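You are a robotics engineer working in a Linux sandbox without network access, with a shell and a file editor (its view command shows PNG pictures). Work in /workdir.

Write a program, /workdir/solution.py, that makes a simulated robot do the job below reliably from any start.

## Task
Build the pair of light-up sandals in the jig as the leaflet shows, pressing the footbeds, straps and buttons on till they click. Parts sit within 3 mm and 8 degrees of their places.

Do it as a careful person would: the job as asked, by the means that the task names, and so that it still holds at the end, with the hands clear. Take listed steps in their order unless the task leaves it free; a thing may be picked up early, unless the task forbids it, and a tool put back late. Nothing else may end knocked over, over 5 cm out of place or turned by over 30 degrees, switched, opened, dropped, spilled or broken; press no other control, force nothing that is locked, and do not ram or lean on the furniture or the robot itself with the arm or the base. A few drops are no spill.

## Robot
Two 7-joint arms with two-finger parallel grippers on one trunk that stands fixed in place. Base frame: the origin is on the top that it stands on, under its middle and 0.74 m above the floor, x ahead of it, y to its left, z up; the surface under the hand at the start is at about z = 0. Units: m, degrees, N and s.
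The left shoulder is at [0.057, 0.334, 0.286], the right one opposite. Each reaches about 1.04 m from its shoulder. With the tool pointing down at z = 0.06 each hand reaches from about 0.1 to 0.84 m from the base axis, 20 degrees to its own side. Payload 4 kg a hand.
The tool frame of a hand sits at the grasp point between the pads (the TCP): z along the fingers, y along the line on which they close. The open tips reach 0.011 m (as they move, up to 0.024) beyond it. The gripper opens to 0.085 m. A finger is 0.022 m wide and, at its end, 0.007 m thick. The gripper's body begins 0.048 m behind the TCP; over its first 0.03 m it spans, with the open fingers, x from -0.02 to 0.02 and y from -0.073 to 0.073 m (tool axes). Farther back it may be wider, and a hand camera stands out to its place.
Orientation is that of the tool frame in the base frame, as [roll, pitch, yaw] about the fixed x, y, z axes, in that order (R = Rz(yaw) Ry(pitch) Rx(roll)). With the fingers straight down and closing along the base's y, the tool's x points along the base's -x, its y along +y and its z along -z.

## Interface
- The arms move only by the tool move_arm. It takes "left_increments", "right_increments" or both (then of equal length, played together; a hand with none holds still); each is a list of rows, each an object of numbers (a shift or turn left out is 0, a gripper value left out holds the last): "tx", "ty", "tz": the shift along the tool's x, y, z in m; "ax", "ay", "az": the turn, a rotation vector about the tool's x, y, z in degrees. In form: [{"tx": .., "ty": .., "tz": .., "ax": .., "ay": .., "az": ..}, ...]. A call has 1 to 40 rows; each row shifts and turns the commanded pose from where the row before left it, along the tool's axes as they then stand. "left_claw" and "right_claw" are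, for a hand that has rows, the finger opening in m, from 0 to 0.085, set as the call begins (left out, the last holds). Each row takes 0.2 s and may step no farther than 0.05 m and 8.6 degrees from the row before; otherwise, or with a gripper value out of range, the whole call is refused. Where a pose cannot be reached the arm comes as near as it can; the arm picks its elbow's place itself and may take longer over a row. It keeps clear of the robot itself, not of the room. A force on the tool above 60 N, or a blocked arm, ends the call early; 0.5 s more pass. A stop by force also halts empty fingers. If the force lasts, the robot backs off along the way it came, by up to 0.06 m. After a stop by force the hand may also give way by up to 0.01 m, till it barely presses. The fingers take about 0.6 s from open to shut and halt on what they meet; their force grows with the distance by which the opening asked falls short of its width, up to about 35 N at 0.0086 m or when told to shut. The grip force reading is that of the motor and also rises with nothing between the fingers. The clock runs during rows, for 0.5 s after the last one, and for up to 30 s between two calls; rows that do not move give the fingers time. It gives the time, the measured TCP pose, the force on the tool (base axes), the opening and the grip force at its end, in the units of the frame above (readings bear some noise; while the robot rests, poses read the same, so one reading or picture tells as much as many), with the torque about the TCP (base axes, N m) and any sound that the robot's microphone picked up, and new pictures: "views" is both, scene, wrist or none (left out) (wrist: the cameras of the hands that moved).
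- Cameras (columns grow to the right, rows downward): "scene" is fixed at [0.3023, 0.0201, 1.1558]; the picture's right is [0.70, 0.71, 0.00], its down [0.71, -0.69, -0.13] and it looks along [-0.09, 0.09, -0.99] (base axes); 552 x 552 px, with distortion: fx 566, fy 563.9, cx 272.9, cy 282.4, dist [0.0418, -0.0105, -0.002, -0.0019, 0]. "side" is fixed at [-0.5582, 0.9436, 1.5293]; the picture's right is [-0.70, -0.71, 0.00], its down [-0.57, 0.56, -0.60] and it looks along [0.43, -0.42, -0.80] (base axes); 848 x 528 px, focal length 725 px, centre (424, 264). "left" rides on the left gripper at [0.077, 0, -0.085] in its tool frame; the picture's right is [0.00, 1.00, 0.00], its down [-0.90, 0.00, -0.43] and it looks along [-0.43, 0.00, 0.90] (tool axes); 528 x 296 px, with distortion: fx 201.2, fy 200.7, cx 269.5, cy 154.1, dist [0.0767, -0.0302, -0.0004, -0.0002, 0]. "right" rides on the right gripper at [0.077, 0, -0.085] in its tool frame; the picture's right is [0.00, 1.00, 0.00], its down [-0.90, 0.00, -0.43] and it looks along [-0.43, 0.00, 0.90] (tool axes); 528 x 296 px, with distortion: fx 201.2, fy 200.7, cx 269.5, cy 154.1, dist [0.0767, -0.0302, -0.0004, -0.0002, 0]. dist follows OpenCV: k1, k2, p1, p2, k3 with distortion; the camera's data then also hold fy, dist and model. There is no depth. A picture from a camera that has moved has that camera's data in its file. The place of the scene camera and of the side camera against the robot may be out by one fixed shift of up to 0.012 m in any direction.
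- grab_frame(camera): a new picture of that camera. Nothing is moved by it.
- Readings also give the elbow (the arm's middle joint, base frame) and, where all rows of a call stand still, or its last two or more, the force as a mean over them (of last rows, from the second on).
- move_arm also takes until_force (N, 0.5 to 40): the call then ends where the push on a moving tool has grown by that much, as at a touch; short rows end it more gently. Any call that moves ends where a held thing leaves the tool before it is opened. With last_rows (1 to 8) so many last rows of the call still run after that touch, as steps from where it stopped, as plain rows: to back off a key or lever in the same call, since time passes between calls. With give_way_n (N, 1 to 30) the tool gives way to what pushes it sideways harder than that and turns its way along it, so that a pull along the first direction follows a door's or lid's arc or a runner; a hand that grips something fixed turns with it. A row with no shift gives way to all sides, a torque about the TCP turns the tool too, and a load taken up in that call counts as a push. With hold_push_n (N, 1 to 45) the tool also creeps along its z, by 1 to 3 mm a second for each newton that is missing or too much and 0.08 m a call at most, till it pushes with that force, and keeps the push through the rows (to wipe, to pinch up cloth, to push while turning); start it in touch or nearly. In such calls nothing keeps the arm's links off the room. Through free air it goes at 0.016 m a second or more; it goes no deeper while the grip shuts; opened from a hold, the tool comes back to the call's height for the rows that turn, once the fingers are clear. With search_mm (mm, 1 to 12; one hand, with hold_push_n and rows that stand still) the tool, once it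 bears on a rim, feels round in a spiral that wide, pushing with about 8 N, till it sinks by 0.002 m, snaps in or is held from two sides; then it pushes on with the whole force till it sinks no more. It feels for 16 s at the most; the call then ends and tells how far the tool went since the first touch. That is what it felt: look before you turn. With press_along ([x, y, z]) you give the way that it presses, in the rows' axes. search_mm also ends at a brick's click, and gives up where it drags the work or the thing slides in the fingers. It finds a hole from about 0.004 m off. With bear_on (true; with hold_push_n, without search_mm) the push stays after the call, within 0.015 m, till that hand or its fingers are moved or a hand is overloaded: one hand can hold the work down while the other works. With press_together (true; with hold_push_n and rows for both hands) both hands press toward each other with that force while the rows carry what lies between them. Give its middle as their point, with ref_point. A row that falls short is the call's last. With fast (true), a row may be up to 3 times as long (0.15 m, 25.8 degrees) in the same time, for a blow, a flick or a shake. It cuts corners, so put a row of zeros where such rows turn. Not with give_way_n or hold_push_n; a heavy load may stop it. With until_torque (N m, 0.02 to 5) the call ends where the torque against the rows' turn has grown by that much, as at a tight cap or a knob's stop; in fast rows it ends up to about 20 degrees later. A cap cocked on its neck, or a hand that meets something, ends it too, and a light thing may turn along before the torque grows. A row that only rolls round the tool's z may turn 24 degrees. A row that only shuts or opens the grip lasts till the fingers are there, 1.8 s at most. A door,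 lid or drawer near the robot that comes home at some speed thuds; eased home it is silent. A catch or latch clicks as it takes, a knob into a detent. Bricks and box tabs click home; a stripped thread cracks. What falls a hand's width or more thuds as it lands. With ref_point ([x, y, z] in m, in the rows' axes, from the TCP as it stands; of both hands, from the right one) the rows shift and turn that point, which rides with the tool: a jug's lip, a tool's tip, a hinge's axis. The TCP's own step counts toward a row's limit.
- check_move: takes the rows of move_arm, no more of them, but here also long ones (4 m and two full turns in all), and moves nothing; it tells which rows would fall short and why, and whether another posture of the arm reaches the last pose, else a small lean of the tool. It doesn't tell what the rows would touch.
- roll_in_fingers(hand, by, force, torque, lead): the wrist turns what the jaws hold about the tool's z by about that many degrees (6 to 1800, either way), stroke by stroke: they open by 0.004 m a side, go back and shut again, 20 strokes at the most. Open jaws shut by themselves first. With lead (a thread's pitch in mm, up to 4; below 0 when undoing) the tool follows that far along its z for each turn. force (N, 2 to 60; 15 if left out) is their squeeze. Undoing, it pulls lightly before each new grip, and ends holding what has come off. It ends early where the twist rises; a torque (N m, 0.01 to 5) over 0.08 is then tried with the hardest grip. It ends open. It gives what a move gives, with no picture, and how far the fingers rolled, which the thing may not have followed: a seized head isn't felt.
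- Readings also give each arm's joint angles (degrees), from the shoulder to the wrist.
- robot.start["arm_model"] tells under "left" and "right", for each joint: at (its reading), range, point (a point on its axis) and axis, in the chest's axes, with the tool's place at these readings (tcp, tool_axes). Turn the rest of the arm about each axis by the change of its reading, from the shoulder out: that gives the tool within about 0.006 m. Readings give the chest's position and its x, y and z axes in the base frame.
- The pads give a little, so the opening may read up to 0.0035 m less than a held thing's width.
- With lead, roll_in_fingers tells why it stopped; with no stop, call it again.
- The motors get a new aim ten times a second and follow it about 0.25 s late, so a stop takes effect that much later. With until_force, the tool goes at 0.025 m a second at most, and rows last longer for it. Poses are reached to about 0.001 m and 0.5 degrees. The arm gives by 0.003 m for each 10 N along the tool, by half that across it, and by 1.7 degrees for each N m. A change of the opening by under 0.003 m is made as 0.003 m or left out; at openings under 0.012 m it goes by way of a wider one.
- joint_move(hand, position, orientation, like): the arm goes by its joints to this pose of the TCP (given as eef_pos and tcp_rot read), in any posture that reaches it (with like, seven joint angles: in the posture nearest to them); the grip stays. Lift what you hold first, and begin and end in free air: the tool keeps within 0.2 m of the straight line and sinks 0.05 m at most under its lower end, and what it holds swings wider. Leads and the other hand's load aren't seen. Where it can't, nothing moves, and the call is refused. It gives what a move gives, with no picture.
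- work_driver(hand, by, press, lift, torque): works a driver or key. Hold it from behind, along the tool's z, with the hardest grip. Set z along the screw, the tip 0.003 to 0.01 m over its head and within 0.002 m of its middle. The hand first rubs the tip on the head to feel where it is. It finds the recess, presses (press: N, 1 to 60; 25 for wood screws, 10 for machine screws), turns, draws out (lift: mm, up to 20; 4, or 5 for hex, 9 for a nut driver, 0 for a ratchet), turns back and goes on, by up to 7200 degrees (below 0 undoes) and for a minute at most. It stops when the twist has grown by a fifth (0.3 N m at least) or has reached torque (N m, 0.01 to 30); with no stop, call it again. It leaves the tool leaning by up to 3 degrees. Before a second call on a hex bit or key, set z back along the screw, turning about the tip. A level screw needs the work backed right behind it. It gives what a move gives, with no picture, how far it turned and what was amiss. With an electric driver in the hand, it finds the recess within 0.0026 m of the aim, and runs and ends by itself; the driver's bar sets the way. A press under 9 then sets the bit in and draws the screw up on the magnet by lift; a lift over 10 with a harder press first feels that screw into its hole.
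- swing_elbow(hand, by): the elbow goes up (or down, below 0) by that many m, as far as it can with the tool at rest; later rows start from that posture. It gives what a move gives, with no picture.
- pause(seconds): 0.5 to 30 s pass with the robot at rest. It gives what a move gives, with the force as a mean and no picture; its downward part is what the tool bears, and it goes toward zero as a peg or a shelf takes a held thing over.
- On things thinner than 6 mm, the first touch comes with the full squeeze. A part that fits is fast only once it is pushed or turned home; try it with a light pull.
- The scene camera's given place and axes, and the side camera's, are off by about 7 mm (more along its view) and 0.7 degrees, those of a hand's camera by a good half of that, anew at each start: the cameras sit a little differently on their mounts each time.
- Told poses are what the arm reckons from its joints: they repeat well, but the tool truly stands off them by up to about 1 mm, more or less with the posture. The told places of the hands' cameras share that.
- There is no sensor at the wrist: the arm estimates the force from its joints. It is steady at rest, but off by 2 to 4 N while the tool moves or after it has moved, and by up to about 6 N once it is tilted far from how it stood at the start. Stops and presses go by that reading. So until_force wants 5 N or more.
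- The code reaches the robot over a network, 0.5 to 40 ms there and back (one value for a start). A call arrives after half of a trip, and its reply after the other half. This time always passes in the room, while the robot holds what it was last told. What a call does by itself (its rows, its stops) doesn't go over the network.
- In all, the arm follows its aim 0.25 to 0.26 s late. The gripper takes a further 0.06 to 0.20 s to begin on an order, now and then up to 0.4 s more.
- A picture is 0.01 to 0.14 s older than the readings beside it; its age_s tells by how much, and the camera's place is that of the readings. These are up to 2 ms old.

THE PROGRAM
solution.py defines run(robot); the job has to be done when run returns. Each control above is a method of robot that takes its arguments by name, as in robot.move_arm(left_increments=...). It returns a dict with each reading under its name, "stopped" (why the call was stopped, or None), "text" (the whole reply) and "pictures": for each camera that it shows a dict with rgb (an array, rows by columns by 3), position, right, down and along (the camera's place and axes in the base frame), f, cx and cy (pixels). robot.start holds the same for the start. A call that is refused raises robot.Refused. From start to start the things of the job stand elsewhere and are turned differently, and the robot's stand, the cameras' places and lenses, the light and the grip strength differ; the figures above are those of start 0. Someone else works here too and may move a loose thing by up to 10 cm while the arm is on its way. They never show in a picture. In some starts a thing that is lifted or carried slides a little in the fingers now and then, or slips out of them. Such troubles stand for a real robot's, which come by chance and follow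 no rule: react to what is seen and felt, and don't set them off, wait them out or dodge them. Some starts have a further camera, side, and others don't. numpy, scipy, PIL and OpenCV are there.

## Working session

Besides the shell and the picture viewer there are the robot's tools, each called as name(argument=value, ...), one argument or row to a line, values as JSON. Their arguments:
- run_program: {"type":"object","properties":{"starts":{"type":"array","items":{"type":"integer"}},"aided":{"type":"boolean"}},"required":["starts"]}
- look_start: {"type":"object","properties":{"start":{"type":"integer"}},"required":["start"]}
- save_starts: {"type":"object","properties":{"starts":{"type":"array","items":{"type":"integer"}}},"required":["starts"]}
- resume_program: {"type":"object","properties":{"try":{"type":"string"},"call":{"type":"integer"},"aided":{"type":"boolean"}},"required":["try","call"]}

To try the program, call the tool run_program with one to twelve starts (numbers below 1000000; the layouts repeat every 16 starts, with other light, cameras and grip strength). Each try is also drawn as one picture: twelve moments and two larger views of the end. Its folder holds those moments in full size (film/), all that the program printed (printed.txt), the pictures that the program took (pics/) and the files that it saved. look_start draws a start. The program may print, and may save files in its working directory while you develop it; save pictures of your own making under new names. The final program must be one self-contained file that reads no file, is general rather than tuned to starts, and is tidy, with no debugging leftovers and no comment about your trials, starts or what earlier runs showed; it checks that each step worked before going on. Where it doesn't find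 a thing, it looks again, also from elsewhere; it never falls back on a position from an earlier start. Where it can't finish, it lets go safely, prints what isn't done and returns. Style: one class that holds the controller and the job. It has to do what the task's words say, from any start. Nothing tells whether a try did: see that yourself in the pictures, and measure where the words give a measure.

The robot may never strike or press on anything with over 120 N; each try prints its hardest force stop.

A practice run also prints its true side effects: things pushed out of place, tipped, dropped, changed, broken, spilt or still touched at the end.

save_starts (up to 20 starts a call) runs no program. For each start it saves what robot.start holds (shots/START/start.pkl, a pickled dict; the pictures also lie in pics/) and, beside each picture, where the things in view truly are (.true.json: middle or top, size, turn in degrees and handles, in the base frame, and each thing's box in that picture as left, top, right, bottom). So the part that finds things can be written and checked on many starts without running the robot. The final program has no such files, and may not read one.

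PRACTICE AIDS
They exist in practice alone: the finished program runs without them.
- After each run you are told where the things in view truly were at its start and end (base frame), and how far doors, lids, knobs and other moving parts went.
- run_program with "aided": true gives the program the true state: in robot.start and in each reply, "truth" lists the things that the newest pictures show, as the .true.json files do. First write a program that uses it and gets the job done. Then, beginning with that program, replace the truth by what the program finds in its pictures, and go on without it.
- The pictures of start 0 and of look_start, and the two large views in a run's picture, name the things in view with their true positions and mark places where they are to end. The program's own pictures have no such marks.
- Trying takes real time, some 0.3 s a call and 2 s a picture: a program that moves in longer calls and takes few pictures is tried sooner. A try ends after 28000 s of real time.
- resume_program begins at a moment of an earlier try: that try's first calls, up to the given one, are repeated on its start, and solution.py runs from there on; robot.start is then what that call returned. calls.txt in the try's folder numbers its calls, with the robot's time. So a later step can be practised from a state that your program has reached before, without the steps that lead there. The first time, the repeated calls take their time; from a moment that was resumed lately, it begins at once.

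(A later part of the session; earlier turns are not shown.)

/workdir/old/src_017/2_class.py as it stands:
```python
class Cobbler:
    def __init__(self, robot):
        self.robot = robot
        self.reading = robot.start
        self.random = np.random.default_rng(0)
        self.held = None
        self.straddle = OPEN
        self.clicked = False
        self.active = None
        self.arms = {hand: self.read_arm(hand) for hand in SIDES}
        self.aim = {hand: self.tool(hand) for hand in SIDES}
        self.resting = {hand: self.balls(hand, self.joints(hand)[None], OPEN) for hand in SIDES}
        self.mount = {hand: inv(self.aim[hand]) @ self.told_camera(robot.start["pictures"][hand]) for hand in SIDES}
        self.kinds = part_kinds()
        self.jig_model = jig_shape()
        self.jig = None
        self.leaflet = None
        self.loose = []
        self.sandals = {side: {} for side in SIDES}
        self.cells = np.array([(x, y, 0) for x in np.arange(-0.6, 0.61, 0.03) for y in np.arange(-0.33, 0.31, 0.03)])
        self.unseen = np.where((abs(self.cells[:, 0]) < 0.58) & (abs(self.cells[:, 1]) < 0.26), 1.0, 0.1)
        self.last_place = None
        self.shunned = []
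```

```bash
cd /workdir && cat src/1_head.py src/2_class.py
```

```text
"""Builds the pair of light-up sandals in the jig, in the order of the leaflet.

Poses are 4x4 matrices in metres; the parts' models are written in millimetres. The jig's and the
parts' frames have x to the wearer's right, y toward the toes and z up from their underside.
"""
import itertools
import math

import cv2
import numpy as np
from scipy.interpolate import CubicSpline
from scipy.spatial import cKDTree
from scipy.spatial.transform import Rotation

SIDES = ("left", "right")
X, Y, Z = np.eye(3)
STEPS = ("{} outsole", "light module", "arch shank", "ball cushion", "{} footbed", "toe strap", "instep strap",
         "heel strap", "round button", "flower button")
OPEN = 0.085
STIFFNESS = 2500.0  # N/m along the tool
PAD_STIFFNESS = 25000.0
TRAVEL_FLOOR = 0.105  # above everything on the bench and in the jig
LIFT = 0.11
MARGIN = 0.003  # between each open finger and the part
LEAST_STROKE = 0.0032  # of the fingers
SQUEEZE = 0.011  # by which the opening asked for falls short of the part
LEANS = (-38, 56)  # how far the hand can lean with its finger tips at the bench
CAMERA = np.array([[0.0, -0.9028, -0.43, 0.0768], [1.0, 0.0, 0.0, 0.0], [0.0, -0.43, 0.9028, -0.0845], [0, 0, 0, 1]])

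# Hue and half its range in degrees, least saturation.
PAINTS = {"red": (2, 9, 0.5), "orange": (17, 14, 0.55), "yellow": (46, 11, 0.5), "green": (124, 22, 0.35),
          "teal": (181, 16, 0.45), "blue": (232, 26, 0.3), "pink": (339, 14, 0.3), "brown": (31, 9, 0.4)}
LABELS = ["none", "dark", "light", "hidden", *PAINTS]
HIDDEN = LABELS.index("hidden")
TINTS = np.float32([0 * Z, Z, 0 * Z, 0 * Z] + [(math.cos(math.radians(hue)), math.sin(math.radians(hue)), 0)
                                               for hue, _, _ in PAINTS.values()])
# The range of hues and the least saturation by which parts are first noticed, and the score that they must reach.
FAMILIES = {"brown": (23, 40, 0.33, 0.55), "warm": (205, 27, 0.18, 0.38), "yellow": (38, 70, 0.35, 0.4),
            "green": (95, 155, 0.2, 0.3), "teal": (165, 200, 0.35, 0.5), "dark": (0, 0, 0, 0.62)}

SOLE = np.array([
    (3.0, -87.7), (15.2, -83.9), (25.2, -75.1), (30.5, -63.1), (31.3, -50.3), (31.0, -38.1), (30.6, -26.1),
    (31.8, -12.6), (32.3, 0.2), (33.9, 12.1), (38.3, 25.8), (38.9, 39.0), (39.0, 51.2), (35.9, 63.3), (28.2, 73.7),
    (18.0, 81.0), (6.3, 85.6), (-6.0, 87.6), (-18.5, 87.4), (-29.9, 81.8), (-36.7, 70.2), (-39.1, 56.7), (-39.2, 44.2),
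    (-39.0, 30.7), (-36.9, 20.0), (-32.9, 7.3), (-32.4, -8.0), (-29.8, -20.1), (-27.7, -30.7), (-30.8, -41.9),
    (-31.4, -54.1), (-29.7, -66.9), (-21.7, -79.1), (-9.8, -86.3), (3.0, -87.7)])
NEST_X = {"left": -53.36, "right": 53.36}
NEST_FLOOR, JIG_TOP, JIG_HALF = 10.6, 15.0, (113.0, 108.0)
SOLE_TOP, BED_FLOOR = 17.9, 14.0
LEAFLET_TILT = 60


# ---------------------------------------------------------------- geometry

def turn(axis, degrees):
    return Rotation.from_rotvec(np.multiply.outer(np.radians(degrees), axis)).as_matrix()


def frame(place=(0, 0, 0), rot=None, yaw=0.0):
    pose = np.eye(4)
    pose[:3, :3], pose[:3, 3] = turn(Z, yaw) if rot is None else rot, place
    return pose


def nudge(delta):
    return frame(delta[:3], Rotation.from_rotvec(delta[3:]).as_matrix())


def twist(pose):
    return np.r_[pose[:3, 3], Rotation.from_matrix(pose[:3, :3]).as_rotvec()]


def inv(pose):
    return np.linalg.inv(pose)


def raised(pose, by):
    return frame(by * Z) @ pose


def carry(pose, points):
    return points @ pose[:3, :3].T + pose[:3, 3]


def twins(kind, pose):
    """All the poses in which a part of this kind lies as it does in the given one."""
    return [pose @ frame(yaw=yaw) for yaw in range(0, 360, kind["period"])]


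def heading(pose):
    return math.degrees(math.atan2(pose[1, 0], pose[0, 0]))


def down(yaw, lean=0.0):
    """Tool pointing down with its camera looking along yaw; leaning forward lifts the camera."""
    return turn(Z, yaw) @ np.diag([-1.0, 1.0, -1.0]) @ turn(Y, lean)


def wrap(degrees, period=360.0):
    return (degrees + period / 2) % period - period / 2


def length(v):
    return np.sqrt(np.einsum("...i,...i", v, v))


def unit(v):
    return v / np.maximum(length(v), 1e-12)[..., None]


def segment_distance(points, a, b):
    t = np.clip(((points - a) * np.subtract(b, a)).sum(-1) / (np.subtract(b, a) ** 2).sum(-1), 0, 1)
    return length(points - a - t[..., None] * np.subtract(b, a))


def best_of(results):
    return max(results, key=lambda result: result[0])


def middle_of(image):
    moments = cv2.moments(image)
    return np.array([moments["m10"], moments["m01"]]) / moments["m00"]


def tip_reach(opening):
    """How far the finger tips stand beyond the TCP at this opening."""
    return np.sqrt(0.0575 ** 2 - (opening / 2 - 0.0055) ** 2) - 0.0333


def tip_height(tool, width):
    """Height of the lowest point of the round finger tips as they straddle something of this width."""
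    corners = itertools.product((-0.0063, 0.0063), np.multiply((-1, 1), width / 2 + MARGIN + 0.008), [tip_reach(width)])
    return carry(tool, np.array(list(corners)) - 0.0047 * Z)[:, 2].min() - 0.0047


def upright_lean(grip):
    """The lean of the hand at which a part in this grip stands upright."""
    return math.degrees(math.atan2(grip[0, 2], -grip[2, 2]))


def middle(kind, pose):
    return carry(pose, kind["middle"])


def on_bench(pose):
    return pose[2, 2] > 0.9999 and abs(pose[2, 3]) < 0.001


# ---------------------------------------------------------------- models

def circle(radius, count=24):
    angle = np.arange(count) * 2 * np.pi / count
    return np.c_[np.cos(angle), np.sin(angle)] * np.reshape(radius, (-1, 1))


def oblong(width, depth, corner=0.0):
    """Counter-clockwise outline of a rectangle with round corners."""
    angle = np.radians(np.add.outer([0, 90, 180, 270], [0, 30, 60, 90] if corner else [45]).ravel())
    signs = np.repeat([[1, 1], [-1, 1], [-1, -1], [1, -1]], len(angle) // 4, axis=0)
    return signs * (np.array([width, depth]) / 2 - corner) + corner * np.c_[np.cos(angle), np.sin(angle)]


def grown(outline, by):
    sides = unit(np.roll(outline, -1, 0) - outline)
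    along = unit(sides + np.roll(sides, 1, 0))
    return outline + by * np.c_[along[:, 1], -along[:, 0]] / (along * sides).sum(1, keepdims=True)


def level(outline, z):
    return np.c_[outline, np.full(len(outline), z)]


def skin(rings, labels):
    """Faces between successive counter-clockwise rings; labels is broadcast over (ring, corner)."""
    rings = np.array(rings)
    turned = np.roll(rings, -1, axis=1)
    quads = np.stack([rings[:-1], turned[:-1], turned[1:], rings[1:]], 2)
    codes = np.vectorize(LABELS.index)(np.broadcast_to(labels, quads.shape[:2]))
    return quads.reshape(-1, 4, 3), codes.ravel()


def prism(outline, low, high, label, bevel=0.0, spine=None):
    """Upright prism; its ends are fanned out from the spine, by default from the middle."""
    spine = np.tile(outline.mean(0), (len(outline), 1)) if spine is None else spine
    rings = [level(spine, low), level(outline, low), level(outline, high - bevel)]
    rings += [level(grown(outline, -bevel), high)] if bevel else []
    return skin(rings + [level(spine, high)], label)


def shape(solids, rims=()):
    """A model: solids with labelled faces, and rims that have the darker side on their left."""
    quads, labels = (np.concatenate(column) for column in zip(*solids))
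    keys = [tuple(corner) for corner in np.round(quads.reshape(-1, 3) * 1000).astype(int)]
    ends = [keys[i - i % 4 + (i + 1) % 4] for i in range(len(keys))]
    owner = {pair: i // 4 for i, pair in enumerate(zip(keys, ends))}
    twins = np.array([owner.get(pair, i // 4) for i, pair in enumerate(zip(ends, keys))]).reshape(-1, 4)
    lines = np.concatenate([np.stack([rim, np.roll(rim, -1, 0)], 1) for rim in rims] + [np.zeros((0, 2, 3))])
    edges = np.concatenate([np.stack([quads, np.roll(quads, -1, 1)], 2).reshape(-1, 2, 3), lines])
    dots = (edges[:, :1] + np.linspace(0, 1, 12)[:, None] * np.diff(edges, axis=1)).reshape(-1, 3)
    dots = dots[np.unique(np.round(dots / 2.5), axis=0, return_index=True)[1]]
    return dict(quads=quads / 1000, labels=labels, twins=twins, rims=lines / 1000, dots=dots / 1000)


def squashed(model, grip, share):
    """The model as it looks in this grip when the fingers have squeezed it to a share of its width."""
    squeeze = inv(grip) @ np.diag([1, share, 1, 1]) @ grip
    return dict(model, **{key: carry(squeeze, model[key]) for key in ("quads", "rims", "dots")})


def sole_outline(side, by=0.0):
    points = CubicSpline(np.arange(len(SOLE)), SOLE, bc_type="periodic")(np.arange(0, len(SOLE) - 1, 0.5))
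    points = grown(points, by)
    return points if side == "right" else points[::-1] * [-1, 1]


def sole_spine(outline):
    return np.c_[np.zeros(len(outline)), outline[:, 1].clip(-55, 50)]


def jig_shape():
    solids = []
    for side, x in NEST_X.items():
        rim = sole_outline(side, 0.64)
        rings = [level(grown(rim, 8), JIG_TOP), level(rim, JIG_TOP), level(rim, NEST_FLOOR),
                 level(sole_spine(rim), NEST_FLOOR)]
        solids.append(skin(np.array(rings) + [x, 0, 0], [["dark"], ["dark"], ["light"]]))
    plate = np.stack(np.meshgrid(np.linspace(-1, 1, 60), np.linspace(-1, 1, 60)), -1).reshape(-1, 2)
    plate = level(plate[abs(plate).max(1) > 0.9] * JIG_HALF, JIG_TOP)
    lugs = [level(circle(11) + [x, -95], 10) for x in (-124, 124)]
    return dict(shape(solids), dots=np.vstack([plate, *lugs]) / 1000,
                plate=shape([prism(oblong(*np.multiply(JIG_HALF, 2), 6), 0, JIG_TOP, "dark")]))


def pockets():
    """Outlines of the light's, the shank's and the cushion's pocket."""
    return [oblong(21.4, 28.4, 3) + [0, -56.6], oblong(13.3, 39.4, 3) + [0, -11.1], circle(17.77, 32) + [0, 41.5]]


def outsole_shape(side, filled=0):
    """The outsole's rims, without those of the pockets that are filled."""
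    slots = [oblong(13.6, 4.6) + [0, -83.2]]
    for x, y, span in ((34.14, 39.4, 17.6), (27.1, -3.0, 17.6), (26.7, -53.6, 13.6)):
        slots += [oblong(4.6, span) + [sign * x, y] for sign in (-1, 1)]
    rims = [level(pocket, BED_FLOOR) for pocket in pockets()[filled:]] + [level(slot, SOLE_TOP) for slot in slots]
    outline = sole_outline(side)
    return shape([prism(outline, 0, BED_FLOOR - 0.5, "hidden", spine=sole_spine(outline))],
                 rims + [level(outline[::-1], SOLE_TOP)])


def outsole_colours(side):
    """What shows of the outsole's brown layer: its underside and the floors of its pockets."""
    outline = sole_outline(side)
    return shape([skin([level(sole_spine(outline), 0), level(outline, 0)], "brown"),
                  *(prism(grown(pocket, -2), 9, 10, "brown") for pocket in pockets())])


def footbed_shape(side):
    outline = sole_outline(side, -9.45)
    return shape([prism(outline, 0, 9.65, "teal", 0.8, sole_spine(outline))])


def bow(half_span, foot, knee, crown, power):
    """Points and outward normals of an arch on two straight legs, from its right foot to its left."""
    angle = np.linspace(0, np.pi, 19)
    x, rise = np.sign(np.cos(angle)) * abs(np.cos(angle)) ** power, abs(np.sin(angle)) ** power
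    points = np.vstack([[half_span, foot], np.c_[half_span * x, knee + (crown - knee) * rise], [-half_span, foot]])
    along = unit(np.gradient(points, axis=0))
    along[:2], along[-2:] = (0, 1), (0, -1)
    return points, np.c_[along[:, 1], -along[:, 0]]


def band(path, outward, wide, widths, bead, body, trim):
    """A strap along a path, with a piping of radius `bead` on both edges."""
    angle = np.radians([-40, 0, 45, 90, 135, 180, 220])
    rings = []
    for point, out, width in zip(path, outward, widths):
        half = np.c_[bead * np.cos(angle), width / 2 - bead + bead * np.sin(angle)]
        half[[0, -1], 0] = 1.62, -1.62
        section = np.vstack([half, -half])
        rings.append(point + section[:, :1] * out + section[:, 1:] * wide)
    return skin([np.tile(path[0], (14, 1)), *rings, np.tile(path[-1], (14, 1))], ([trim] * 6 + [body]) * 2)


def arch_shape(half_span, crown, boss, stud, body, trim):
    points, outward = bow(half_span, 10.2, 17.2, crown, 0.85)
    widths = 19.2 + 4.7 * (points[:, 1] - 10.2) / (crown - 10.2)
    return shape([band(np.insert(points, 1, 0, 1), np.insert(outward, 1, 0, 1), Y, widths, 1.9, body, trim),
                  prism(circle(7.5, 16), crown, boss, body), prism(circle(3.05, 16), boss, stud, "light", 1.0),
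                  *(prism(oblong(3.2, 15.9) + [x, 0], 0, 10.2, body) for x in (-half_span, half_span))])


def heel_shape():
    points, outward = bow(26.72, -18.8, -10.1, 17.0, 1.0)
    legs = [oblong(3.2, 12.1) + [x, 12.75] for x in (-26.72, 26.72)] + [oblong(12.1, 3.2) + [0, -17]]
    return shape([band(level(-points, 37.6), level(outward, 0), Z, np.full(len(points), 20.2), 1.1, "orange", "blue"),
                  *(prism(leg, 0, 29.5, "orange") for leg in legs)])


def light_shape():
    marks = [circle(6.5), oblong(9, 3.4) + [0, 10.1], oblong(9, 3.4) - [0, 10.1]]
    return shape([prism(oblong(20, 27, 3.1), 0, 8.55, "green", 0.7), prism(circle(6.5), 8.55, 8.7, "light")],
                 [level(mark[::-1], 8.7) for mark in marks])


def flower_shape():
    angle = np.radians(wrap(np.arange(48) * 7.5, 60))
    petals = circle(6.35 * np.cos(angle) + np.sqrt(4.66 ** 2 - (6.35 * np.sin(angle)) ** 2), 48)
    return shape([prism(petals, 5.3, 9.5, "yellow"), prism(circle(7.5), 0, 5.3, "yellow"),
                  prism(circle(3.5), 9.5, 10, "light")])


def leaflet_print():
    """How dark the leaflet's print is, against its mean, in squares of 5 mm from its lower left corner."""
    sheet = np.zeros((60, 84), np.float32)
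    for row, column in itertools.product(range(3), range(4)):
        ink = 1.6 if (row, column) in ((2, 0), (0, 2), (0, 3)) else 1
        cv2.ellipse(sheet, (11 + 21 * column, round(7.6 + 17.6 * row)), (8, 5), 0, 0, 360, ink, -1)
    sheet[2:15, 67:81], sheet[54:58, 2:62] = 1.6, 0.6
    return sheet - sheet.mean()


def finger_shape(opening):
    """The two pads in the tool's frame, with the links behind them."""
    half, tip = 500 * opening + 0.35, 1000 * tip_reach(opening) - 0.9
    solids = []
    for sign in (-1, 1):
        inner, outer = sorted([sign * half, sign * (half + 7.7)])
        quads, labels = prism(oblong(21.9, 37, 4.7) + [0, tip - 18.5], inner, outer, "dark")
        solids += [(quads[..., [0, 2, 1]] * [1, -1, 1], labels),
                   prism(oblong(28, 40) + [0, sign * (half + 20)], -70, tip - 33, "hidden"),
                   prism(oblong(18, 14) + [0, sign * (half + 12)], -40, tip - 14, "hidden")]
    return shape(solids)


def part_kinds():
    """What the program knows of each kind of part, by name.

    seat: its (y, z) on the outsole. entry, inside: how far above its seat it first meets the sandal, and is surely
    past the rim. period: the turn after which it looks the same. grip: (x, y, z) of the finger tips while fitting it,
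    its width there, and whether they close along its x. handles: likewise, the middles of the faces by which it can
    be fetched. force: how hard it is pushed home in the grip; inlays get no push. top: (y, z) and opening of the
    finger tips to press on it or, for an inlay, on it and the rim around it."""
    def kind(model, family, seat, heights, period, grips, force, top, **more):
        grips = [(np.array(grip[:3]) / 1000, grip[3] / 1000, grip[4]) for grip in grips]
        paints = [LABELS[label] for label in set(model["labels"]) if LABELS[label] in PAINTS]
        ends = np.array([model["dots"].min(0), model["dots"].max(0)])
        return dict(model=model, colours=model, family=family, paints=paints, middle=ends.mean(0), period=period,
                    seat=np.array([0, *seat]) / 1000, entry=heights[0] / 1000, inside=heights[1] / 1000, grip=grips[0],
                    handles=grips[1:], force=force, clicks=force > 10, top=np.array(top) / 1000) | more

    def slab(outline, height, paint, bevel):
        return shape([prism(outline, 0, height, paint, bevel)])

    kinds = {
        "light module": kind(light_shape(), "green", (-56.6, 5), (9, 6), 180,
                             [(0, 4, 4, 20, True), (0, 0, 4.3, 20, True), (0, 0, 4.3, 27, False)], 0, (0, 9, 15)),
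        "arch shank": kind(slab(oblong(12, 38, 2.7), 8.6, "dark", 1.4), "dark", (-11.1, 5), (9, 6), 180,
                           [(0, 0, 4, 12, True), (0, 0, 4.3, 38, False), *((0, y, 4.3, 12, True) for y in (0, -12, 12))],
                           0, (0, 9, 6), reversible=True),
        "ball cushion": kind(slab(circle(17, 32), 8.6, "pink", 1.3), "warm", (41.5, 5), (9, 6), 30,
                             [(0, 0, 4, 34, True), (0, 0, 4.3, 34, True)], 0, (0, 9, 26), reversible=True),
        "toe strap": kind(arch_shape(34.15, 41.9, 44.3, 48.6, "orange", "blue"), "warm", (39.4, 7.9), (10, 3), 180,
                          [(0, 0, 31, 23.8, False), (0, 0, 39, 23.8, False), (0, 0, 17, 71.5, True)], 26, (0, 48.6, 0)),
        "instep strap": kind(arch_shape(27.15, 52.8, 55.4, 59.5, "blue", "orange"), "warm", (-3, 7.9), (10, 3), 180,
                             [(0, 0, 42, 23.8, False), (0, 0, 50, 23.8, False), (0, 0, 19, 57.5, True)], 26, (0, 59.5, 0)),
        "heel strap": kind(heel_shape(), "warm", (-66.3, 7.9), (10, 3), 360,
                           [(0, 10, 28, 56.7, True), (0, 11, 33, 56.7, True), (0, -16, 37, 5.5, False)], 26, (4, 47.7, 45)),
        "round button": kind(slab(circle(7.8), 10.4, "red", 0.6), "warm", (-3, 63.3), (4.1, 1.1), 30,
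                             [(0, 0, 3, 15.6, True), (0, 0, 5.2, 15.6, True)], 26, (0, 10.4, 0), stud="instep strap"),
        "flower button": kind(flower_shape(), "yellow", (39.4, 52.2), (4.3, 1.3), 60,
                              [(0, 0, 3, 20.3, False), (0, 0, 7.4, 20.3, False), (0, 0, 7.4, 22, True)],
                              26, (0, 10, 0), stud="toe strap")}
    for side in SIDES:
        kinds[side + " outsole"] = kind(
            outsole_shape(side), "brown", (0, 0), (JIG_TOP - NEST_FLOOR, 1.4), 360,
            [(0, -3, 8, 65.5, True), (0, -3, 11, 65.5, True), *((x, -11, 16, 25.5, True) for x in (-19.5, 19.5))],
            4, (-3, SOLE_TOP, 52), paints=["brown"], colours=outsole_colours(side))
        kinds[side + " footbed"] = kind(
            footbed_shape(side), "teal", (0, BED_FLOOR), (SOLE_TOP - BED_FLOOR, 0.9), 360,
            [(0, -5, 4.8, 47, True), (0, -5, 4.8, 47, True), (0, 40, 4.8, 59, True), (0, -50, 4.8, 44, True)],
            26, (-5, 9.65, 0))
    return {name: dict(kind, name=name) for name, kind in kinds.items()}


class Cobbler:
    def __init__(self, robot):
        self.robot = robot
        self.troubles = (RuntimeError, ArithmeticError, ValueError, robot.Refused)
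        self.reading = robot.start
        self.random = np.random.default_rng(0)
        self.held = None
        self.straddle = OPEN
        self.clicked = False
        self.active = None
        self.arms = {hand: self.read_arm(hand) for hand in SIDES}
        self.aim = {hand: self.tool(hand) for hand in SIDES}
        self.resting = {hand: self.balls(hand, self.joints(hand)[None], OPEN) for hand in SIDES}
        self.mount = {hand: inv(self.aim[hand]) @ self.told_camera(robot.start["pictures"][hand]) for hand in SIDES}
        self.kinds = part_kinds()
        self.jig_model = jig_shape()
        self.jig = None
        self.leaflet = None
        self.loose = []
        self.sandals = {side: {} for side in SIDES}
        self.cells = np.array([(x, y, 0) for x in np.arange(-0.6, 0.61, 0.03) for y in np.arange(-0.33, 0.31, 0.03)])
        self.unseen = np.where((abs(self.cells[:, 0]) < 0.58) & (abs(self.cells[:, 1]) < 0.26), 1.0, 0.1)
        self.interest = np.ones(len(self.cells))
        self.last_place = None
        self.fallen = False
        self.shunned = []
        self.hindrance = None
```

```bash
cd /workdir && cat src/3_motion.py src/4_vision.py
```

```text
    # ------------------------------------------------------------ kinematics

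    def read_arm(self, hand):
        model = self.robot.start["arm_model"][hand]
        chest = np.array(self.robot.start["chest position"])
        arm = dict(at=np.radians(model["at"]), range=np.radians(model["range"]), point=model["point"] + chest,
                   axis=unit(np.array(model["axis"])), tool=frame(model["tcp"] + chest, self.tool(hand)[:3, :3]))
        arm["range"][2] = -1.4, 1.4  # beyond this the shoulder passes its singular posture
        joints, axes, tool = (v[0] for v in self.chain(arm, np.zeros((1, 7))))
        return dict(arm, upright=tool[:3, :3], sign=np.sign([axes[i, 2 - i % 2] for i in range(7)]),
                    shoulder=np.array([*joints[0, :2], joints[1, 2]]),
                    links=np.diff([*joints[[1, 3, 5], 2], tool[2, 3]]))

    @staticmethod
    def chain(arm, q):
        """Places and axes of the joints, and the tool's pose, for many postures."""
        moved, points, axes = np.tile(np.eye(4), (len(q), 1, 1)), [], []
        for i, (point, axis) in enumerate(zip(arm["point"], arm["axis"])):
            points.append(moved[:, :3, :3] @ point + moved[:, :3, 3])
            axes.append(moved[:, :3, :3] @ axis)
            moved[:, :3, :3] = moved[:, :3, :3] @ turn(axis, np.degrees(q[:, i] - arm["at"][i]))
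            moved[:, :3, 3] = points[-1] - moved[:, :3, :3] @ point
        return np.stack(points, 1), np.stack(axes, 1), moved @ arm["tool"]

    def postures(self, hand, tools, swivel, branch):
        """Joint angles for many tool poses, each with its elbow swivel and shoulder branch, and which exist."""
        def zyz(m, sign):
            return (np.arctan2(sign * m[:, 1, 2], sign * m[:, 0, 2]), sign * np.arccos(np.clip(m[:, 2, 2], -1, 1)),
                    np.arctan2(sign * m[:, 2, 1], -sign * m[:, 2, 0]))

        arm = self.arms[hand]
        upper, fore, wrist = arm["links"]
        span = tools[:, :3, 3] - wrist * tools[:, :3, 2] - arm["shoulder"]
        for _ in range(3):
            out, far = unit(span), np.clip(length(span), 0.15, upper + fore - 0.004)[:, None]
            ahead = (upper ** 2 - fore ** 2 + far ** 2) / (2 * far)
            above = unit(Z - out[:, 2:] * out)
            side = np.cos(swivel)[:, None] * above + np.sin(swivel)[:, None] * np.cross(out, above)
            first = (ahead * out + np.sqrt(upper ** 2 - ahead ** 2) * side) / upper
            second = (far * out - upper * first) / fore
            hinge = unit(np.cross(first, second))
            frames = [np.stack([np.cross(hinge, link), hinge, link], 2) for link in (first, second)]
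            hand_turn = frames[1].transpose(0, 2, 1) @ tools[:, :3, :3] @ arm["upright"].T
            q = arm["sign"] * np.stack([*zyz(frames[0], branch), np.arccos(np.clip((first * second).sum(1), -1, 1)),
                                        *zyz(hand_turn, 1)], 1)
            miss = (tools - self.chain(arm, q)[2])[:, :3, 3]
            span = span + miss
        return q, length(miss) < 0.003

    @staticmethod
    def nimbleness(q):
        """Roughly how many radians these postures are from one in which the arm loses a direction of motion."""
        shoulder, wrist = np.sin(q[..., 1]), np.sin(q[..., 5])
        return np.minimum.reduce([np.hypot(shoulder, 0.4 * np.cos(q[..., 2])), np.hypot(shoulder, wrist),
                                  np.hypot(wrist, 0.4 * np.cos(q[..., 4])), 0.7 * abs(q[..., 3])])

    # ------------------------------------------------------------ clearance

    def balls(self, hand, q, opening):
        """The arm as balls: 6 on the upper arm, 5 on the forearm, then the hand with its camera and load."""
        joints, _, tools = self.chain(self.arms[hand], q)
        share = np.linspace(0, 1, 6)[:, None]
        upper = joints[:, 1:2] * (1 - share) + joints[:, 3:4] * share
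        fore = joints[:, 3:4] * (1 - share[1:]) + joints[:, 5:6] * share[1:]
        body = [(0, side * y, z, r) for side in (-1, 1) for y, z, r in ((0.012, -0.045, 0.017), (0.002, -0.011, 0.011))]
        body += [(0, 0, -0.25, 0.042), (0, 0, -0.2, 0.044), (0, 0, -0.15, 0.044), (0, 0, -0.1, 0.04),
                 (0.082, 0, -0.096, 0.022), (0.055, 0, -0.115, 0.02), (-0.04, 0, -0.125, 0.028)]
        for side in (-1, 1):
            body += [(0.05, side * 0.022, -0.165, 0.028), (0, side * 0.05, -0.062, 0.024)]
        if self.held and self.held["hand"] == hand:
            dots = self.held["kind"]["model"]["dots"]
            body += [(*dot, 0.002) for dot in carry(self.held["grip"], dots[::len(dots) // 16 + 1])]
        body, opening = np.array(body), np.reshape(opening, (-1, 1, 1))
        centres = np.tile(body[:, :3], (len(q), 1, 1))
        centres[:, :4] += np.sign(body[:4, :3]) * Y * opening / 2 + Z * tip_reach(opening)
        centres = centres @ tools[:, :3, :3].transpose(0, 2, 1) + tools[:, None, :3, 3]
        radii = np.r_[0.06, 0.05, 0.047, 0.047, 0.05, 0.062, 0.046, 0.044, 0.04, 0.04, 0.052, body[:, 3]]
        return np.concatenate([upper, fore, centres], 1), radii

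    def room_gap(self, points, columns=SIDES):
        """Distance from the walls, the leaflet, the boxes behind it, the camera pole and the arms' columns."""
        across, ahead, z = np.moveaxis(carry(inv(self.jig), points), -1, 0)
        along, behind, _ = np.moveaxis(carry(inv(self.leaflet), points), -1, 0)
        before = carry(frame(rot=turn(X, -LEAFLET_TILT)), np.stack([along, behind, z], -1))[..., 2]
        leaflet = np.maximum.reduce([before - 0.008, abs(along) - 0.222, z - 0.275])
        gaps = [0.615 - across, 0.48 - ahead, leaflet, np.maximum(0.31 - ahead, z - 0.13),
                segment_distance(points, -0.05 * Z, 0.04 * Z) - 0.05,
                segment_distance(points, (-0.06, 0, 0.09), (0.05, 0, 0.09)) - 0.033,
                segment_distance(points, (0.016, 0, 0.1), (-0.2, 0, 0.9)) - 0.022]
        shoulders = [self.arms[hand]["shoulder"] for hand in columns]
        return np.minimum.reduce(gaps + [segment_distance(points, top * [1, 1, 0], top) - 0.048 for top in shoulders])

    def clearance(self, hand, q, opening, floor):
        """Least distance of each posture from the room, a level floor, itself and the other arm at rest."""
        centres, radii = self.balls(hand, q, opening)
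        other = self.other(hand)
        gaps = np.c_[self.room_gap(centres[:, :9], [other]), self.room_gap(centres[:, 9:])]
        others, other_radii = self.resting[other]
        gaps = np.minimum.reduce([gaps, centres[..., 2] - floor,
                                  (length(centres[:, :, None] - others[0]) - other_radii).min(2) - 0.005])
        own = length(centres[:, 10:, None] - centres[:, None, :3]) - radii[:3]
        gaps[:, 10:] = np.minimum(gaps[:, 10:], own.min(2))
        return (gaps - radii)[:, 1:].min(1)

    def rank(self, hand, paths, opening, floor=-0.05):
        """For each path of tool poses: its cost, infinite if the arm can't follow it, and the posture to begin in."""
        paths, opening = np.array(paths), np.broadcast_to(opening, len(paths))
        swivels = np.radians([0, -12, 12, -26, 26, -42, 42, -60, 60])
        index, swivel, branch = (v.ravel() for v in np.meshgrid(np.arange(len(paths)), swivels, [1, -1]))
        cost, first, limits = 1.5 * swivel ** 2, None, self.arms[hand]["range"]
        costs, starts = np.full(len(paths), np.inf), np.zeros((len(paths), 7))
        for step in range(paths.shape[1]):
            q, keep = self.postures(hand, paths[index, step], swivel, branch)
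            first = q if first is None else first
            slack = np.degrees(np.minimum(q - limits[:, 0], limits[:, 1] - q))
            keep &= (slack.min(1) > 2) & (slack[:, ::2].min(1) > 8) & (abs(q - first).max(1) < 1.2)
            keep &= self.nimbleness(q) > 0.14
            gap = np.zeros(len(q))
            if keep.any():
                gap[keep] = self.clearance(hand, q[keep], opening[index[keep]], floor)
            keep &= gap > 0.006
            if not keep.any():
                return costs, starts
            cost = cost + 0.5 * (6 * np.exp(-gap.clip(0) / 0.01) + np.exp(-slack.min(1).clip(0) / 5)
                                 + 3 * np.exp(-self.nimbleness(q) / 0.12))
            index, swivel, branch, first, cost = (v[keep] for v in (index, swivel, branch, first, cost))
        cost = cost + 0.05 * abs(first - self.joints(hand)).sum(1)
        order = np.argsort(-cost)
        costs[index[order]], starts[index[order]] = cost[order], first[order]
        return costs, starts

    def route(self, hand, goal, direct):
        """Postures that lead to the goal by straight joint moves through free air, or None."""
        arm, start, opening = self.arms[hand], self.joints(hand), self.opening(hand)
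        ends = self.clearance(hand, np.array([start, goal]), opening, TRAVEL_FLOOR - 0.02)

        def free(a, b):
            q = np.linspace(a, b, int(abs(b - a).max() / 0.05) + 3)
            places, need = self.chain(arm, q)[2][:, :3, 3], np.full(len(q), 0.02)
            if (segment_distance(places, places[0], places[-1] + 1e-6).max() > 0.16
                    or places[:, 2].min() < places[[0, -1], 2].min() - 0.035
                    or self.nimbleness(q).min() < min(0.22, self.nimbleness(q[[0, -1]]).min() - 0.01)):
                return False
            for end, gap in zip((start, goal), ends):
                need = np.minimum(need, gap - 0.004 + 0.02 * abs(q - end)[:, :6].max(1))
            return (self.clearance(hand, q, opening, TRAVEL_FLOOR - 0.02) >= need).all()

        if direct and free(start, goal):
            return [goal]
        spread = np.array([0.5, 0.35, 0.4, 0.35, 0.3, 0.3, 0.6])
        heads, tails = [], []
        for attempt in range(800):
            via = start + self.random.uniform() * (goal - start)
            via = np.clip(via + self.random.normal(0, spread) * min(0.15 + attempt / 100, 1.5),
                          arm["range"][:, 0] + 0.1, arm["range"][:, 1] - 0.1)
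            if (self.nimbleness(via) < 0.25 or self.chain(arm, via[None])[2][0, 2, 2] > -0.5
                    or self.clearance(hand, via[None], opening, TRAVEL_FLOOR)[0] < 0.02):
                continue
            head, tail = free(start, via), free(via, goal)
            if head and tail:
                return [via, goal]
            if attempt > 40 and (head or tail):
                for far in (tails if head else heads)[-6:]:
                    if free(via, far):
                        return [via, far, goal] if head else [far, via, goal]
                (heads if head else tails).append(via)
        return None

    # ------------------------------------------------------------ moving

    @staticmethod
    def other(hand):
        return SIDES[1 - SIDES.index(hand)]

    def tool(self, hand):
        rot = Rotation.from_euler("xyz", self.reading[hand + "_tcp_rot"], degrees=True).as_matrix()
        return frame(self.reading[hand + "_eef_pos"], rot)

    def joints(self, hand):
        return np.radians(self.reading[hand + "_joint angles"])

    def opening(self, hand):
        return min(max(self.reading[hand + "_gripper_width"], 0.0), OPEN)

    def note(self, *words):
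        print(f"[{self.reading['time']:.0f} s]", *words)

    def arrive(self, hand, pose):
        """Take in the end of a move to this pose; gives the reason if it was stopped, raises if the load is gone."""
        self.aim[hand] = self.tool(hand) if self.reading["stopped"] else pose
        self.clicked |= any(sound in str(self.reading.get("heard")) for sound in ("snap", "click"))
        if self.held:
            self.feel_load()
            if "left the tool" in str(self.reading["stopped"]):
                raise RuntimeError("it has slid in the fingers")
        return self.reading["stopped"]

    def travel(self, hand, tool, posture):
        """Go through free air to a tool pose in the given posture; tells whether the arm got there."""
        if self.active not in (None, hand):
            self.park(self.active)
        self.active = hand
        for attempt in range(2):
            way = self.route(hand, posture, direct=attempt == 0)
            if way is None:
                break
            try:
                for q, pose in zip(way, [*self.chain(self.arms[hand], np.array(way))[2][:-1], tool]):
                    self.reading = self.robot.joint_move(
                        hand=hand, position=pose[:3, 3].tolist(), like=np.degrees(q).tolist(),
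                        orientation=Rotation.from_matrix(pose[:3, :3]).as_euler("xyz", degrees=True).tolist())
                    if self.arrive(hand, pose):
                        raise RuntimeError("the arm was stopped on its way: " + self.reading["stopped"])
                return True
            except self.robot.Refused:
                continue
        return False

    def reach(self, hands, paths, extra=0.0, floor=-0.05, openings=None):
        """Travel to the start of the cheapest path that one of the hands can follow; gives hand and path or None."""
        options = []
        for hand, more in zip(hands, np.broadcast_to(extra, (len(hands), len(paths)))):
            costs, starts = self.rank(hand, paths, self.opening(hand) if openings is None else openings, floor)
            costs = costs + more + 0.4 * (hand != self.active)
            options += [(costs[i], hand, i, starts[i]) for i in np.flatnonzero(np.isfinite(costs))]
        for _, hand, index, posture in sorted(options, key=lambda option: option[0])[:12]:
            if openings is not None and self.clearance(hand, posture[None], self.opening(hand), floor)[0] < 0.01:
                self.move(hand, claw=min(openings[index], self.opening(hand)), rest=3)
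            if self.travel(hand, paths[index][0], posture):
                return hand, index
        return None

    def park(self, hand):
        """Hold the hand high in front of its own column, out of the other arm's way."""
        base = self.arms[hand]["shoulder"] * [1, 1, 0]
        spots = [[frame(base + turn(Z, bearing) @ [ahead, 0, height], down(bearing + 180, lean))]
                 for ahead, height, lean in ((0.385, 0.66, 50), (0.27, 0.45, 0)) for bearing in (0, -20, 20)]
        self.reach([hand], spots, extra=2 * np.arange(len(spots)))
        self.resting[hand] = self.balls(hand, self.joints(hand)[None], OPEN)
        self.active = None

    def play(self, hand, poses, claw=None, **how):
        """Take the commanded pose through these poses, one row each; gives the reason if the call was stopped."""
        rows = []
        for last, pose in zip([self.aim[hand], *poses], poses):
            step = twist(inv(last) @ pose)
            rows.append(dict(zip(("tx", "ty", "tz", "ax", "ay", "az"), [*step[:3], *np.degrees(step[3:])])))
        how[hand + "_increments"] = [{key: float(value) for key, value in row.items()} for row in rows]
        if claw is not None:
            how[hand + "_claw"] = float(np.clip(claw, 0, OPEN))
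        self.reading = self.robot.move_arm(**how)
        return self.arrive(hand, poses[-1])

    def move(self, hand, goal=None, step=0.02, rest=0, **how):
        """Take the commanded pose to the goal along a straight line, then stand still for `rest` rows."""
        start = self.aim[hand]
        way = np.zeros(6) if goal is None else twist(inv(start) @ goal)
        count = min(math.ceil(max(length(way[:3]) / step, length(way[3:]) / 0.1, 1)), 40 - rest)
        poses = [start @ nudge(way * (k + 1) / count) for k in range(count)]
        return self.play(hand, poses + poses[-1:] * rest, **how)

    def lag(self, hand):
        """How far the tool is held up above its commanded pose."""
        return (self.tool(hand) - self.aim[hand])[2, 3]

    def sink(self, hand, goal):
        """Go down to the goal in small steps, steering by the readings; tells whether nothing held the tool up."""
        height = (self.aim[hand] - goal)[2, 3]
        count = max(round(height / 0.0016), 1)
        for _ in range(count):
            miss = twist(inv(self.tool(hand)) @ goal) * [1, 1, 0, 0, 0, 1]
            self.move(hand, raised(self.aim[hand] @ nudge(0.6 * miss.clip(-0.005, 0.005)), -height / count))
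            if self.lag(hand) > 0.0019:
                return False
        return True

    # ------------------------------------------------------------ pictures

    @staticmethod
    def told_camera(picture):
        axes = np.array([picture[key] for key in ("right", "down", "along")], float).T
        return frame(picture["position"], Rotation.from_matrix(axes).as_matrix())

    def as_view(self, name, picture):
        rgb = picture["rgb"].astype(np.float32)
        flat = rgb[:int(len(rgb) * 0.6):3, ::3].reshape(-1, 3)
        grey = flat[(np.ptp(flat, axis=1) < 0.25 * flat.max(1)) & (flat.min(1) > 50) & (flat.max(1) < 235)]
        cast = np.median(grey / grey.mean(1, keepdims=True), axis=0) if len(grey) > 500 else np.ones(3)
        view = dict(name=name, rgb=(rgb / cast).astype(np.float32), hiders=[], camera=self.told_camera(picture),
                    focal=np.array([picture["f"], picture.get("fy", picture["f"])]),
                    centre=np.array([picture["cx"], picture["cy"]]), dist=np.array(picture.get("dist", [0.0] * 5)))
        if name in SIDES:
            tool = self.tool(name)
            view.update(tool=tool, camera=tool @ self.mount[name], hiders=[(finger_shape(self.opening(name)), tool)])
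            if self.held and self.held["hand"] == name:
                view["hiders"].append((self.held["model"], tool @ self.held["grip"]))
        return view

    def look(self, camera):
        return self.as_view(camera, self.robot.grab_frame(camera=camera)["pictures"][camera])

    @staticmethod
    def pixels(view, points):
        """Picture coordinates of points given in the camera's frame."""
        x, y = np.moveaxis(points[..., :2] / np.maximum(points[..., 2:], 1e-3), -1, 0)
        k1, k2, p1, p2, _ = view["dist"]
        r2 = np.minimum(x * x + y * y, 2.5)
        gain = 1 + k1 * r2 + k2 * r2 ** 2
        u = x * gain + 2 * p1 * x * y + p2 * (r2 + 2 * x * x)
        v = y * gain + p1 * (r2 + 2 * y * y) + 2 * p2 * x * y
        return np.stack([u, v], -1) * view["focal"] + view["centre"]

    def project(self, view, points):
        return self.pixels(view, carry(inv(view["camera"]), points))

    def on_level(self, view, spots, z):
        """The points at height z that these spots of the picture show."""
        rays = np.zeros((*spots.shape[:-1], 3)) + Z
        for _ in range(8):
            rays[..., :2] += (spots - self.pixels(view, rays)) / view["focal"]
        rays, eye = rays @ view["camera"][:3, :3].T, view["camera"][:3, 3]
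        return eye + rays * (z - eye[2]) / np.minimum(rays[..., 2:], -0.05)

    def sample(self, view, image, points):
        """What the image, which goes with this view, has at these points of the room."""
        return cv2.remap(np.float32(image), np.float32(self.project(view, points))[None], None, cv2.INTER_NEAREST)[0]

    @staticmethod
    def likeness(rgb, paint):
        """From 0 to 1: how well each colour fits the paint."""
        hue, span, least = PAINTS[paint]
        hsv = cv2.cvtColor(rgb.reshape(-1, 1, 3), cv2.COLOR_RGB2HSV).reshape(rgb.shape)
        saturation = hsv[..., 1] * hsv[..., 2] / (hsv[..., 2] + 15)
        return (np.clip(0.5 + (span - abs(wrap(hsv[..., 0] - hue))) / 6, 0, 1)
                * np.clip(0.5 + (saturation - least) / 0.25, 0, 1))

    @staticmethod
    def facing(quads):
        normal = np.cross(quads[:, 2] - quads[:, 0], quads[:, 3] - quads[:, 1])
        return (normal * quads.mean(1)).sum(1) < -1e-14

    def draw(self, view, things, window=None, zoom=1):
        """Label picture of (model, pose) pairs; window is (left, top, width, height)."""
        left, top, width, height = window or (0, 0, *view["rgb"].shape[1::-1])
        canvas = np.zeros((height * zoom, width * zoom), np.uint8)
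        quads = np.concatenate([carry(inv(view["camera"]) @ pose, model["quads"]) for model, pose in things])
        labels = np.concatenate([model["labels"] for model, _ in things])
        shown = np.flatnonzero(self.facing(quads) & (quads[..., 2].min(1) > 0.005))
        corners = (self.pixels(view, quads).clip(-3000, 3000) - [left - 0.5, top - 0.5]) * zoom - 0.5
        corners = np.round(corners * 16).astype(np.int32)
        for i in shown[np.argsort(-length(quads[shown].mean(1)))]:
            cv2.fillConvexPoly(canvas, corners[i], int(labels[i]), shift=4)
        return canvas

    # ------------------------------------------------------------ fitting models to edges

    @staticmethod
    def first_hit(quads, labels, rays):
        """Label and depth of the nearest face along each ray; all in the camera's frame, rays at unit depth."""
        corners = np.concatenate([quads[:, [0, 1, 2]], quads[:, [0, 2, 3]]])
        solid = abs(np.linalg.det(corners)) > 1e-13
        if not solid.any():
            return np.zeros(len(rays), int), np.full(len(rays), np.inf)
        inverse = inv(corners[solid]).astype(np.float32)
        a, b, c = (rays.astype(np.float32) @ inverse[:, :, k].T for k in range(3))
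        nearness = (a + b + c) * ((a >= 0) & (b >= 0) & (c >= 0))
        nearest, most = nearness.argmax(1), nearness.max(1)
        return np.where(most > 0, np.tile(labels, 2)[solid][nearest], 0), 1 / np.maximum(most, 1e-6)

    def outline(self, view, model, pose, others):
        """Points on the edges that the model shows, their directions, and the labels on their two sides.

        The poses of the model and of the others, which may hide it, are in the camera's frame."""
        quads, labels = carry(pose, model["quads"]), model["labels"]
        front = self.facing(quads)
        drawn = (front & (labels != HIDDEN))[:, None] & (~front[model["twins"]]
                                                         | (labels[model["twins"]] < labels[:, None]))
        lines = np.stack([model["quads"], np.roll(model["quads"], -1, 1)], 2)[drawn]
        lines, solid_count = np.concatenate([lines, model["rims"]]), len(lines)
        ends = carry(pose, lines)
        spans = length(np.diff(self.pixels(view, ends), axis=1)[:, 0]) * (ends[..., 2].min(1) > 0.02)
        marks = np.r_[0, np.cumsum(np.minimum(spans, 400))]
        stations = np.arange(0.7, marks[-1], max(1.5, marks[-1] / 450))
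        which = np.searchsorted(marks, stations) - 1
        share = ((stations - marks[which]) / np.diff(marks)[which])[:, None]
        points = lines[which, 0] * (1 - share) + lines[which, 1] * share
        along = unit(lines[which, 1] - lines[which, 0])
        seen, ahead = carry(pose, points), carry(pose, points + 1e-4 * along)
        rays = seen / seen[:, 2:]
        across = np.cross(unit(ahead / ahead[:, 2:] - rays), Z) / view["focal"][0]
        quads, labels = [quads[front]], [labels[front]]
        for other, other_pose in others:
            faces = carry(other_pose, other["quads"])
            quads.append(faces[self.facing(faces)])
            labels.append(np.full(len(quads[-1]), HIDDEN))
        probes = np.concatenate([rays + k * across for k in (0.03, -0.03, 1.6, -1.6)])
        hit, depth = (v.reshape(4, -1) for v in self.first_hit(np.concatenate(quads), np.concatenate(labels), probes))
        is_rim, covered = which >= solid_count, depth < seen[:, 2] - 0.0007
        keep = ~covered[:2].any(0) & ~(covered & (hit == HIDDEN)).any(0)
        hit[hit == HIDDEN] = 0
        keep &= np.where(is_rim, ~covered.any(0), (hit[0] != hit[1]) & (hit[0] == hit[2]) & (hit[1] == hit[3]))
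        at = self.pixels(view, seen)
        keep &= ((at > 3) & (at < np.array(view["rgb"].shape[1::-1]) - 4)).all(1)
        sides = np.where(is_rim, [[LABELS.index("dark")], [0]], hit[:2]).T
        return points[keep], along[keep], sides[keep]

    def match(self, view, model, pose, others, radius):
        """Find the model's edges in the picture, at most radius pixels from where this pose puts them."""
        points, along, sides = self.outline(view, model, pose, others)
        at = self.pixels(view, carry(pose, points))
        tangent = unit(self.pixels(view, carry(pose, points + 1e-4 * along)) - at)
        normal = np.c_[-tangent[:, 1], tangent[:, 0]]
        if not len(points):
            return points, at, normal, 0
        steps = np.arange(-radius - 2, radius + 2.1, 0.5)
        spots = (at[:, None] + steps[:, None] * normal[:, None]).astype(np.float32)
        profile = sum(cv2.remap(view["rgb"], spots + np.float32(k * tangent[:, None]), None, cv2.INTER_CUBIC,
                                borderMode=cv2.BORDER_REPLICATE) for k in (-0.7, 0, 0.7)).clip(0) / 3
        grey = profile.mean(2)
        shade, tint = np.log(grey + 12), profile - grey[..., None]
        sharpness, chroma = abs(grey[:, 2:] - grey[:, :-2]), length(tint[:, 2:] - tint[:, :-2])
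        strength = np.zeros_like(grey[:, 4:-4])
        for code in set(sides.ravel()) - {0}:
            for side, sign in ((0, 1), (1, -1)):
                rows = sides[:, side] == code
                if LABELS[code] not in PAINTS:
                    rows &= sides.max(1) < HIDDEN
                    rise = shade[rows, 5:-3] - shade[rows, 3:-5]
                    strength[rows] = rise * sign * (5 if LABELS[code] == "dark" else -5)
                elif rows.any():
                    fit = self.likeness(profile[rows], LABELS[code])
                    step = np.clip(sign * (fit[:, 1:-7] - fit[:, 7:-1]), 0, 1)
                    strength[rows] = np.maximum(strength[rows], step * chroma[rows, 3:-3] / 25)
                    sharpness[rows] = chroma[rows]
        peaks = np.where(sharpness[:, 3:-3] >= np.maximum(sharpness[:, 2:-4], sharpness[:, 4:-2]), strength, 0)
        best = (np.sqrt(peaks.clip(0)) * np.exp(-0.5 * (steps[4:-4] / radius) ** 2)).argmax(1)
        rows = np.arange(len(best))
        before, peak, after = (sharpness[rows, best + k] for k in (2, 3, 4))
        offset = steps[best + 4] + 0.25 * (after - before) / np.maximum(2 * peak - before - after, 1e-6)
        found = peaks[rows, best] > 0.25
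        return points[found], (at + offset[:, None] * normal)[found], normal[found], len(points)

    def adjust(self, scene, sigma, radii):
        """Parameters at which the scene's edges meet those in the pictures, and the share of its edges that do.

        scene(parameters) lists (view, camera, model, pose, others); sigma is how far each parameter may stray."""
        delta = np.zeros(len(sigma))
        for radius in radii:
            matches = [self.match(view, model, inv(camera) @ pose, [(m, inv(camera) @ p) for m, p in others], radius)
                       for view, camera, model, pose, others in scene(delta)]
            count = sum(len(points) for points, *_ in matches)
            if count < 6:
                return delta, 0.0

            def misses(d):
                return np.concatenate([
                    ((self.pixels(view, carry(inv(camera) @ pose, points)) - at) * normal).sum(1)
                    for (view, camera, _, pose, _), (points, at, normal, _) in zip(scene(d), matches)])

            now, change = misses(delta), np.zeros(len(sigma))
            slopes = np.stack([(misses(delta + 1e-5 * axis) - now) / 1e-5 for axis in np.eye(len(sigma))], 1)
            for scale in (0.6, 0.4, 0.25, 0.18, 0.18, 0.18):
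                weight = 500 * len(matches) / max(count, 40) / (1 + ((now + slopes @ change) / (scale * radius)) ** 2)
                change = -np.linalg.solve((slopes.T * weight) @ slopes + np.diag(sigma ** -2),
                                          (slopes.T * weight) @ now + delta / sigma ** 2)
            delta = delta + change
        return delta, (abs(misses(delta)) < 0.7).sum() / sum(expected for *_, expected in matches)

    def fit(self, view, model, pose, spread, radii=(5, 3, 2), pivot=None, others=()):
        """Pose at which the model meets the picture, and how well it does.

        spread is how far it may shift (mm) and turn (degrees), along and about the axes of the pivot."""
        pivot = frame(pose[:3, 3]) if pivot is None else pivot
        rest, others = inv(pivot) @ pose, [*others, *(hider for hider in view["hiders"] if hider[0] is not model)]
        sigma = np.r_[np.array(spread[:3]) / 1000, np.radians(spread[3:])] + 1e-7
        delta, quality = self.adjust(lambda d: [(view, view["camera"], model, pivot @ nudge(d) @ rest, others)],
                                     sigma, radii)
        return pivot @ nudge(delta) @ rest, quality
```

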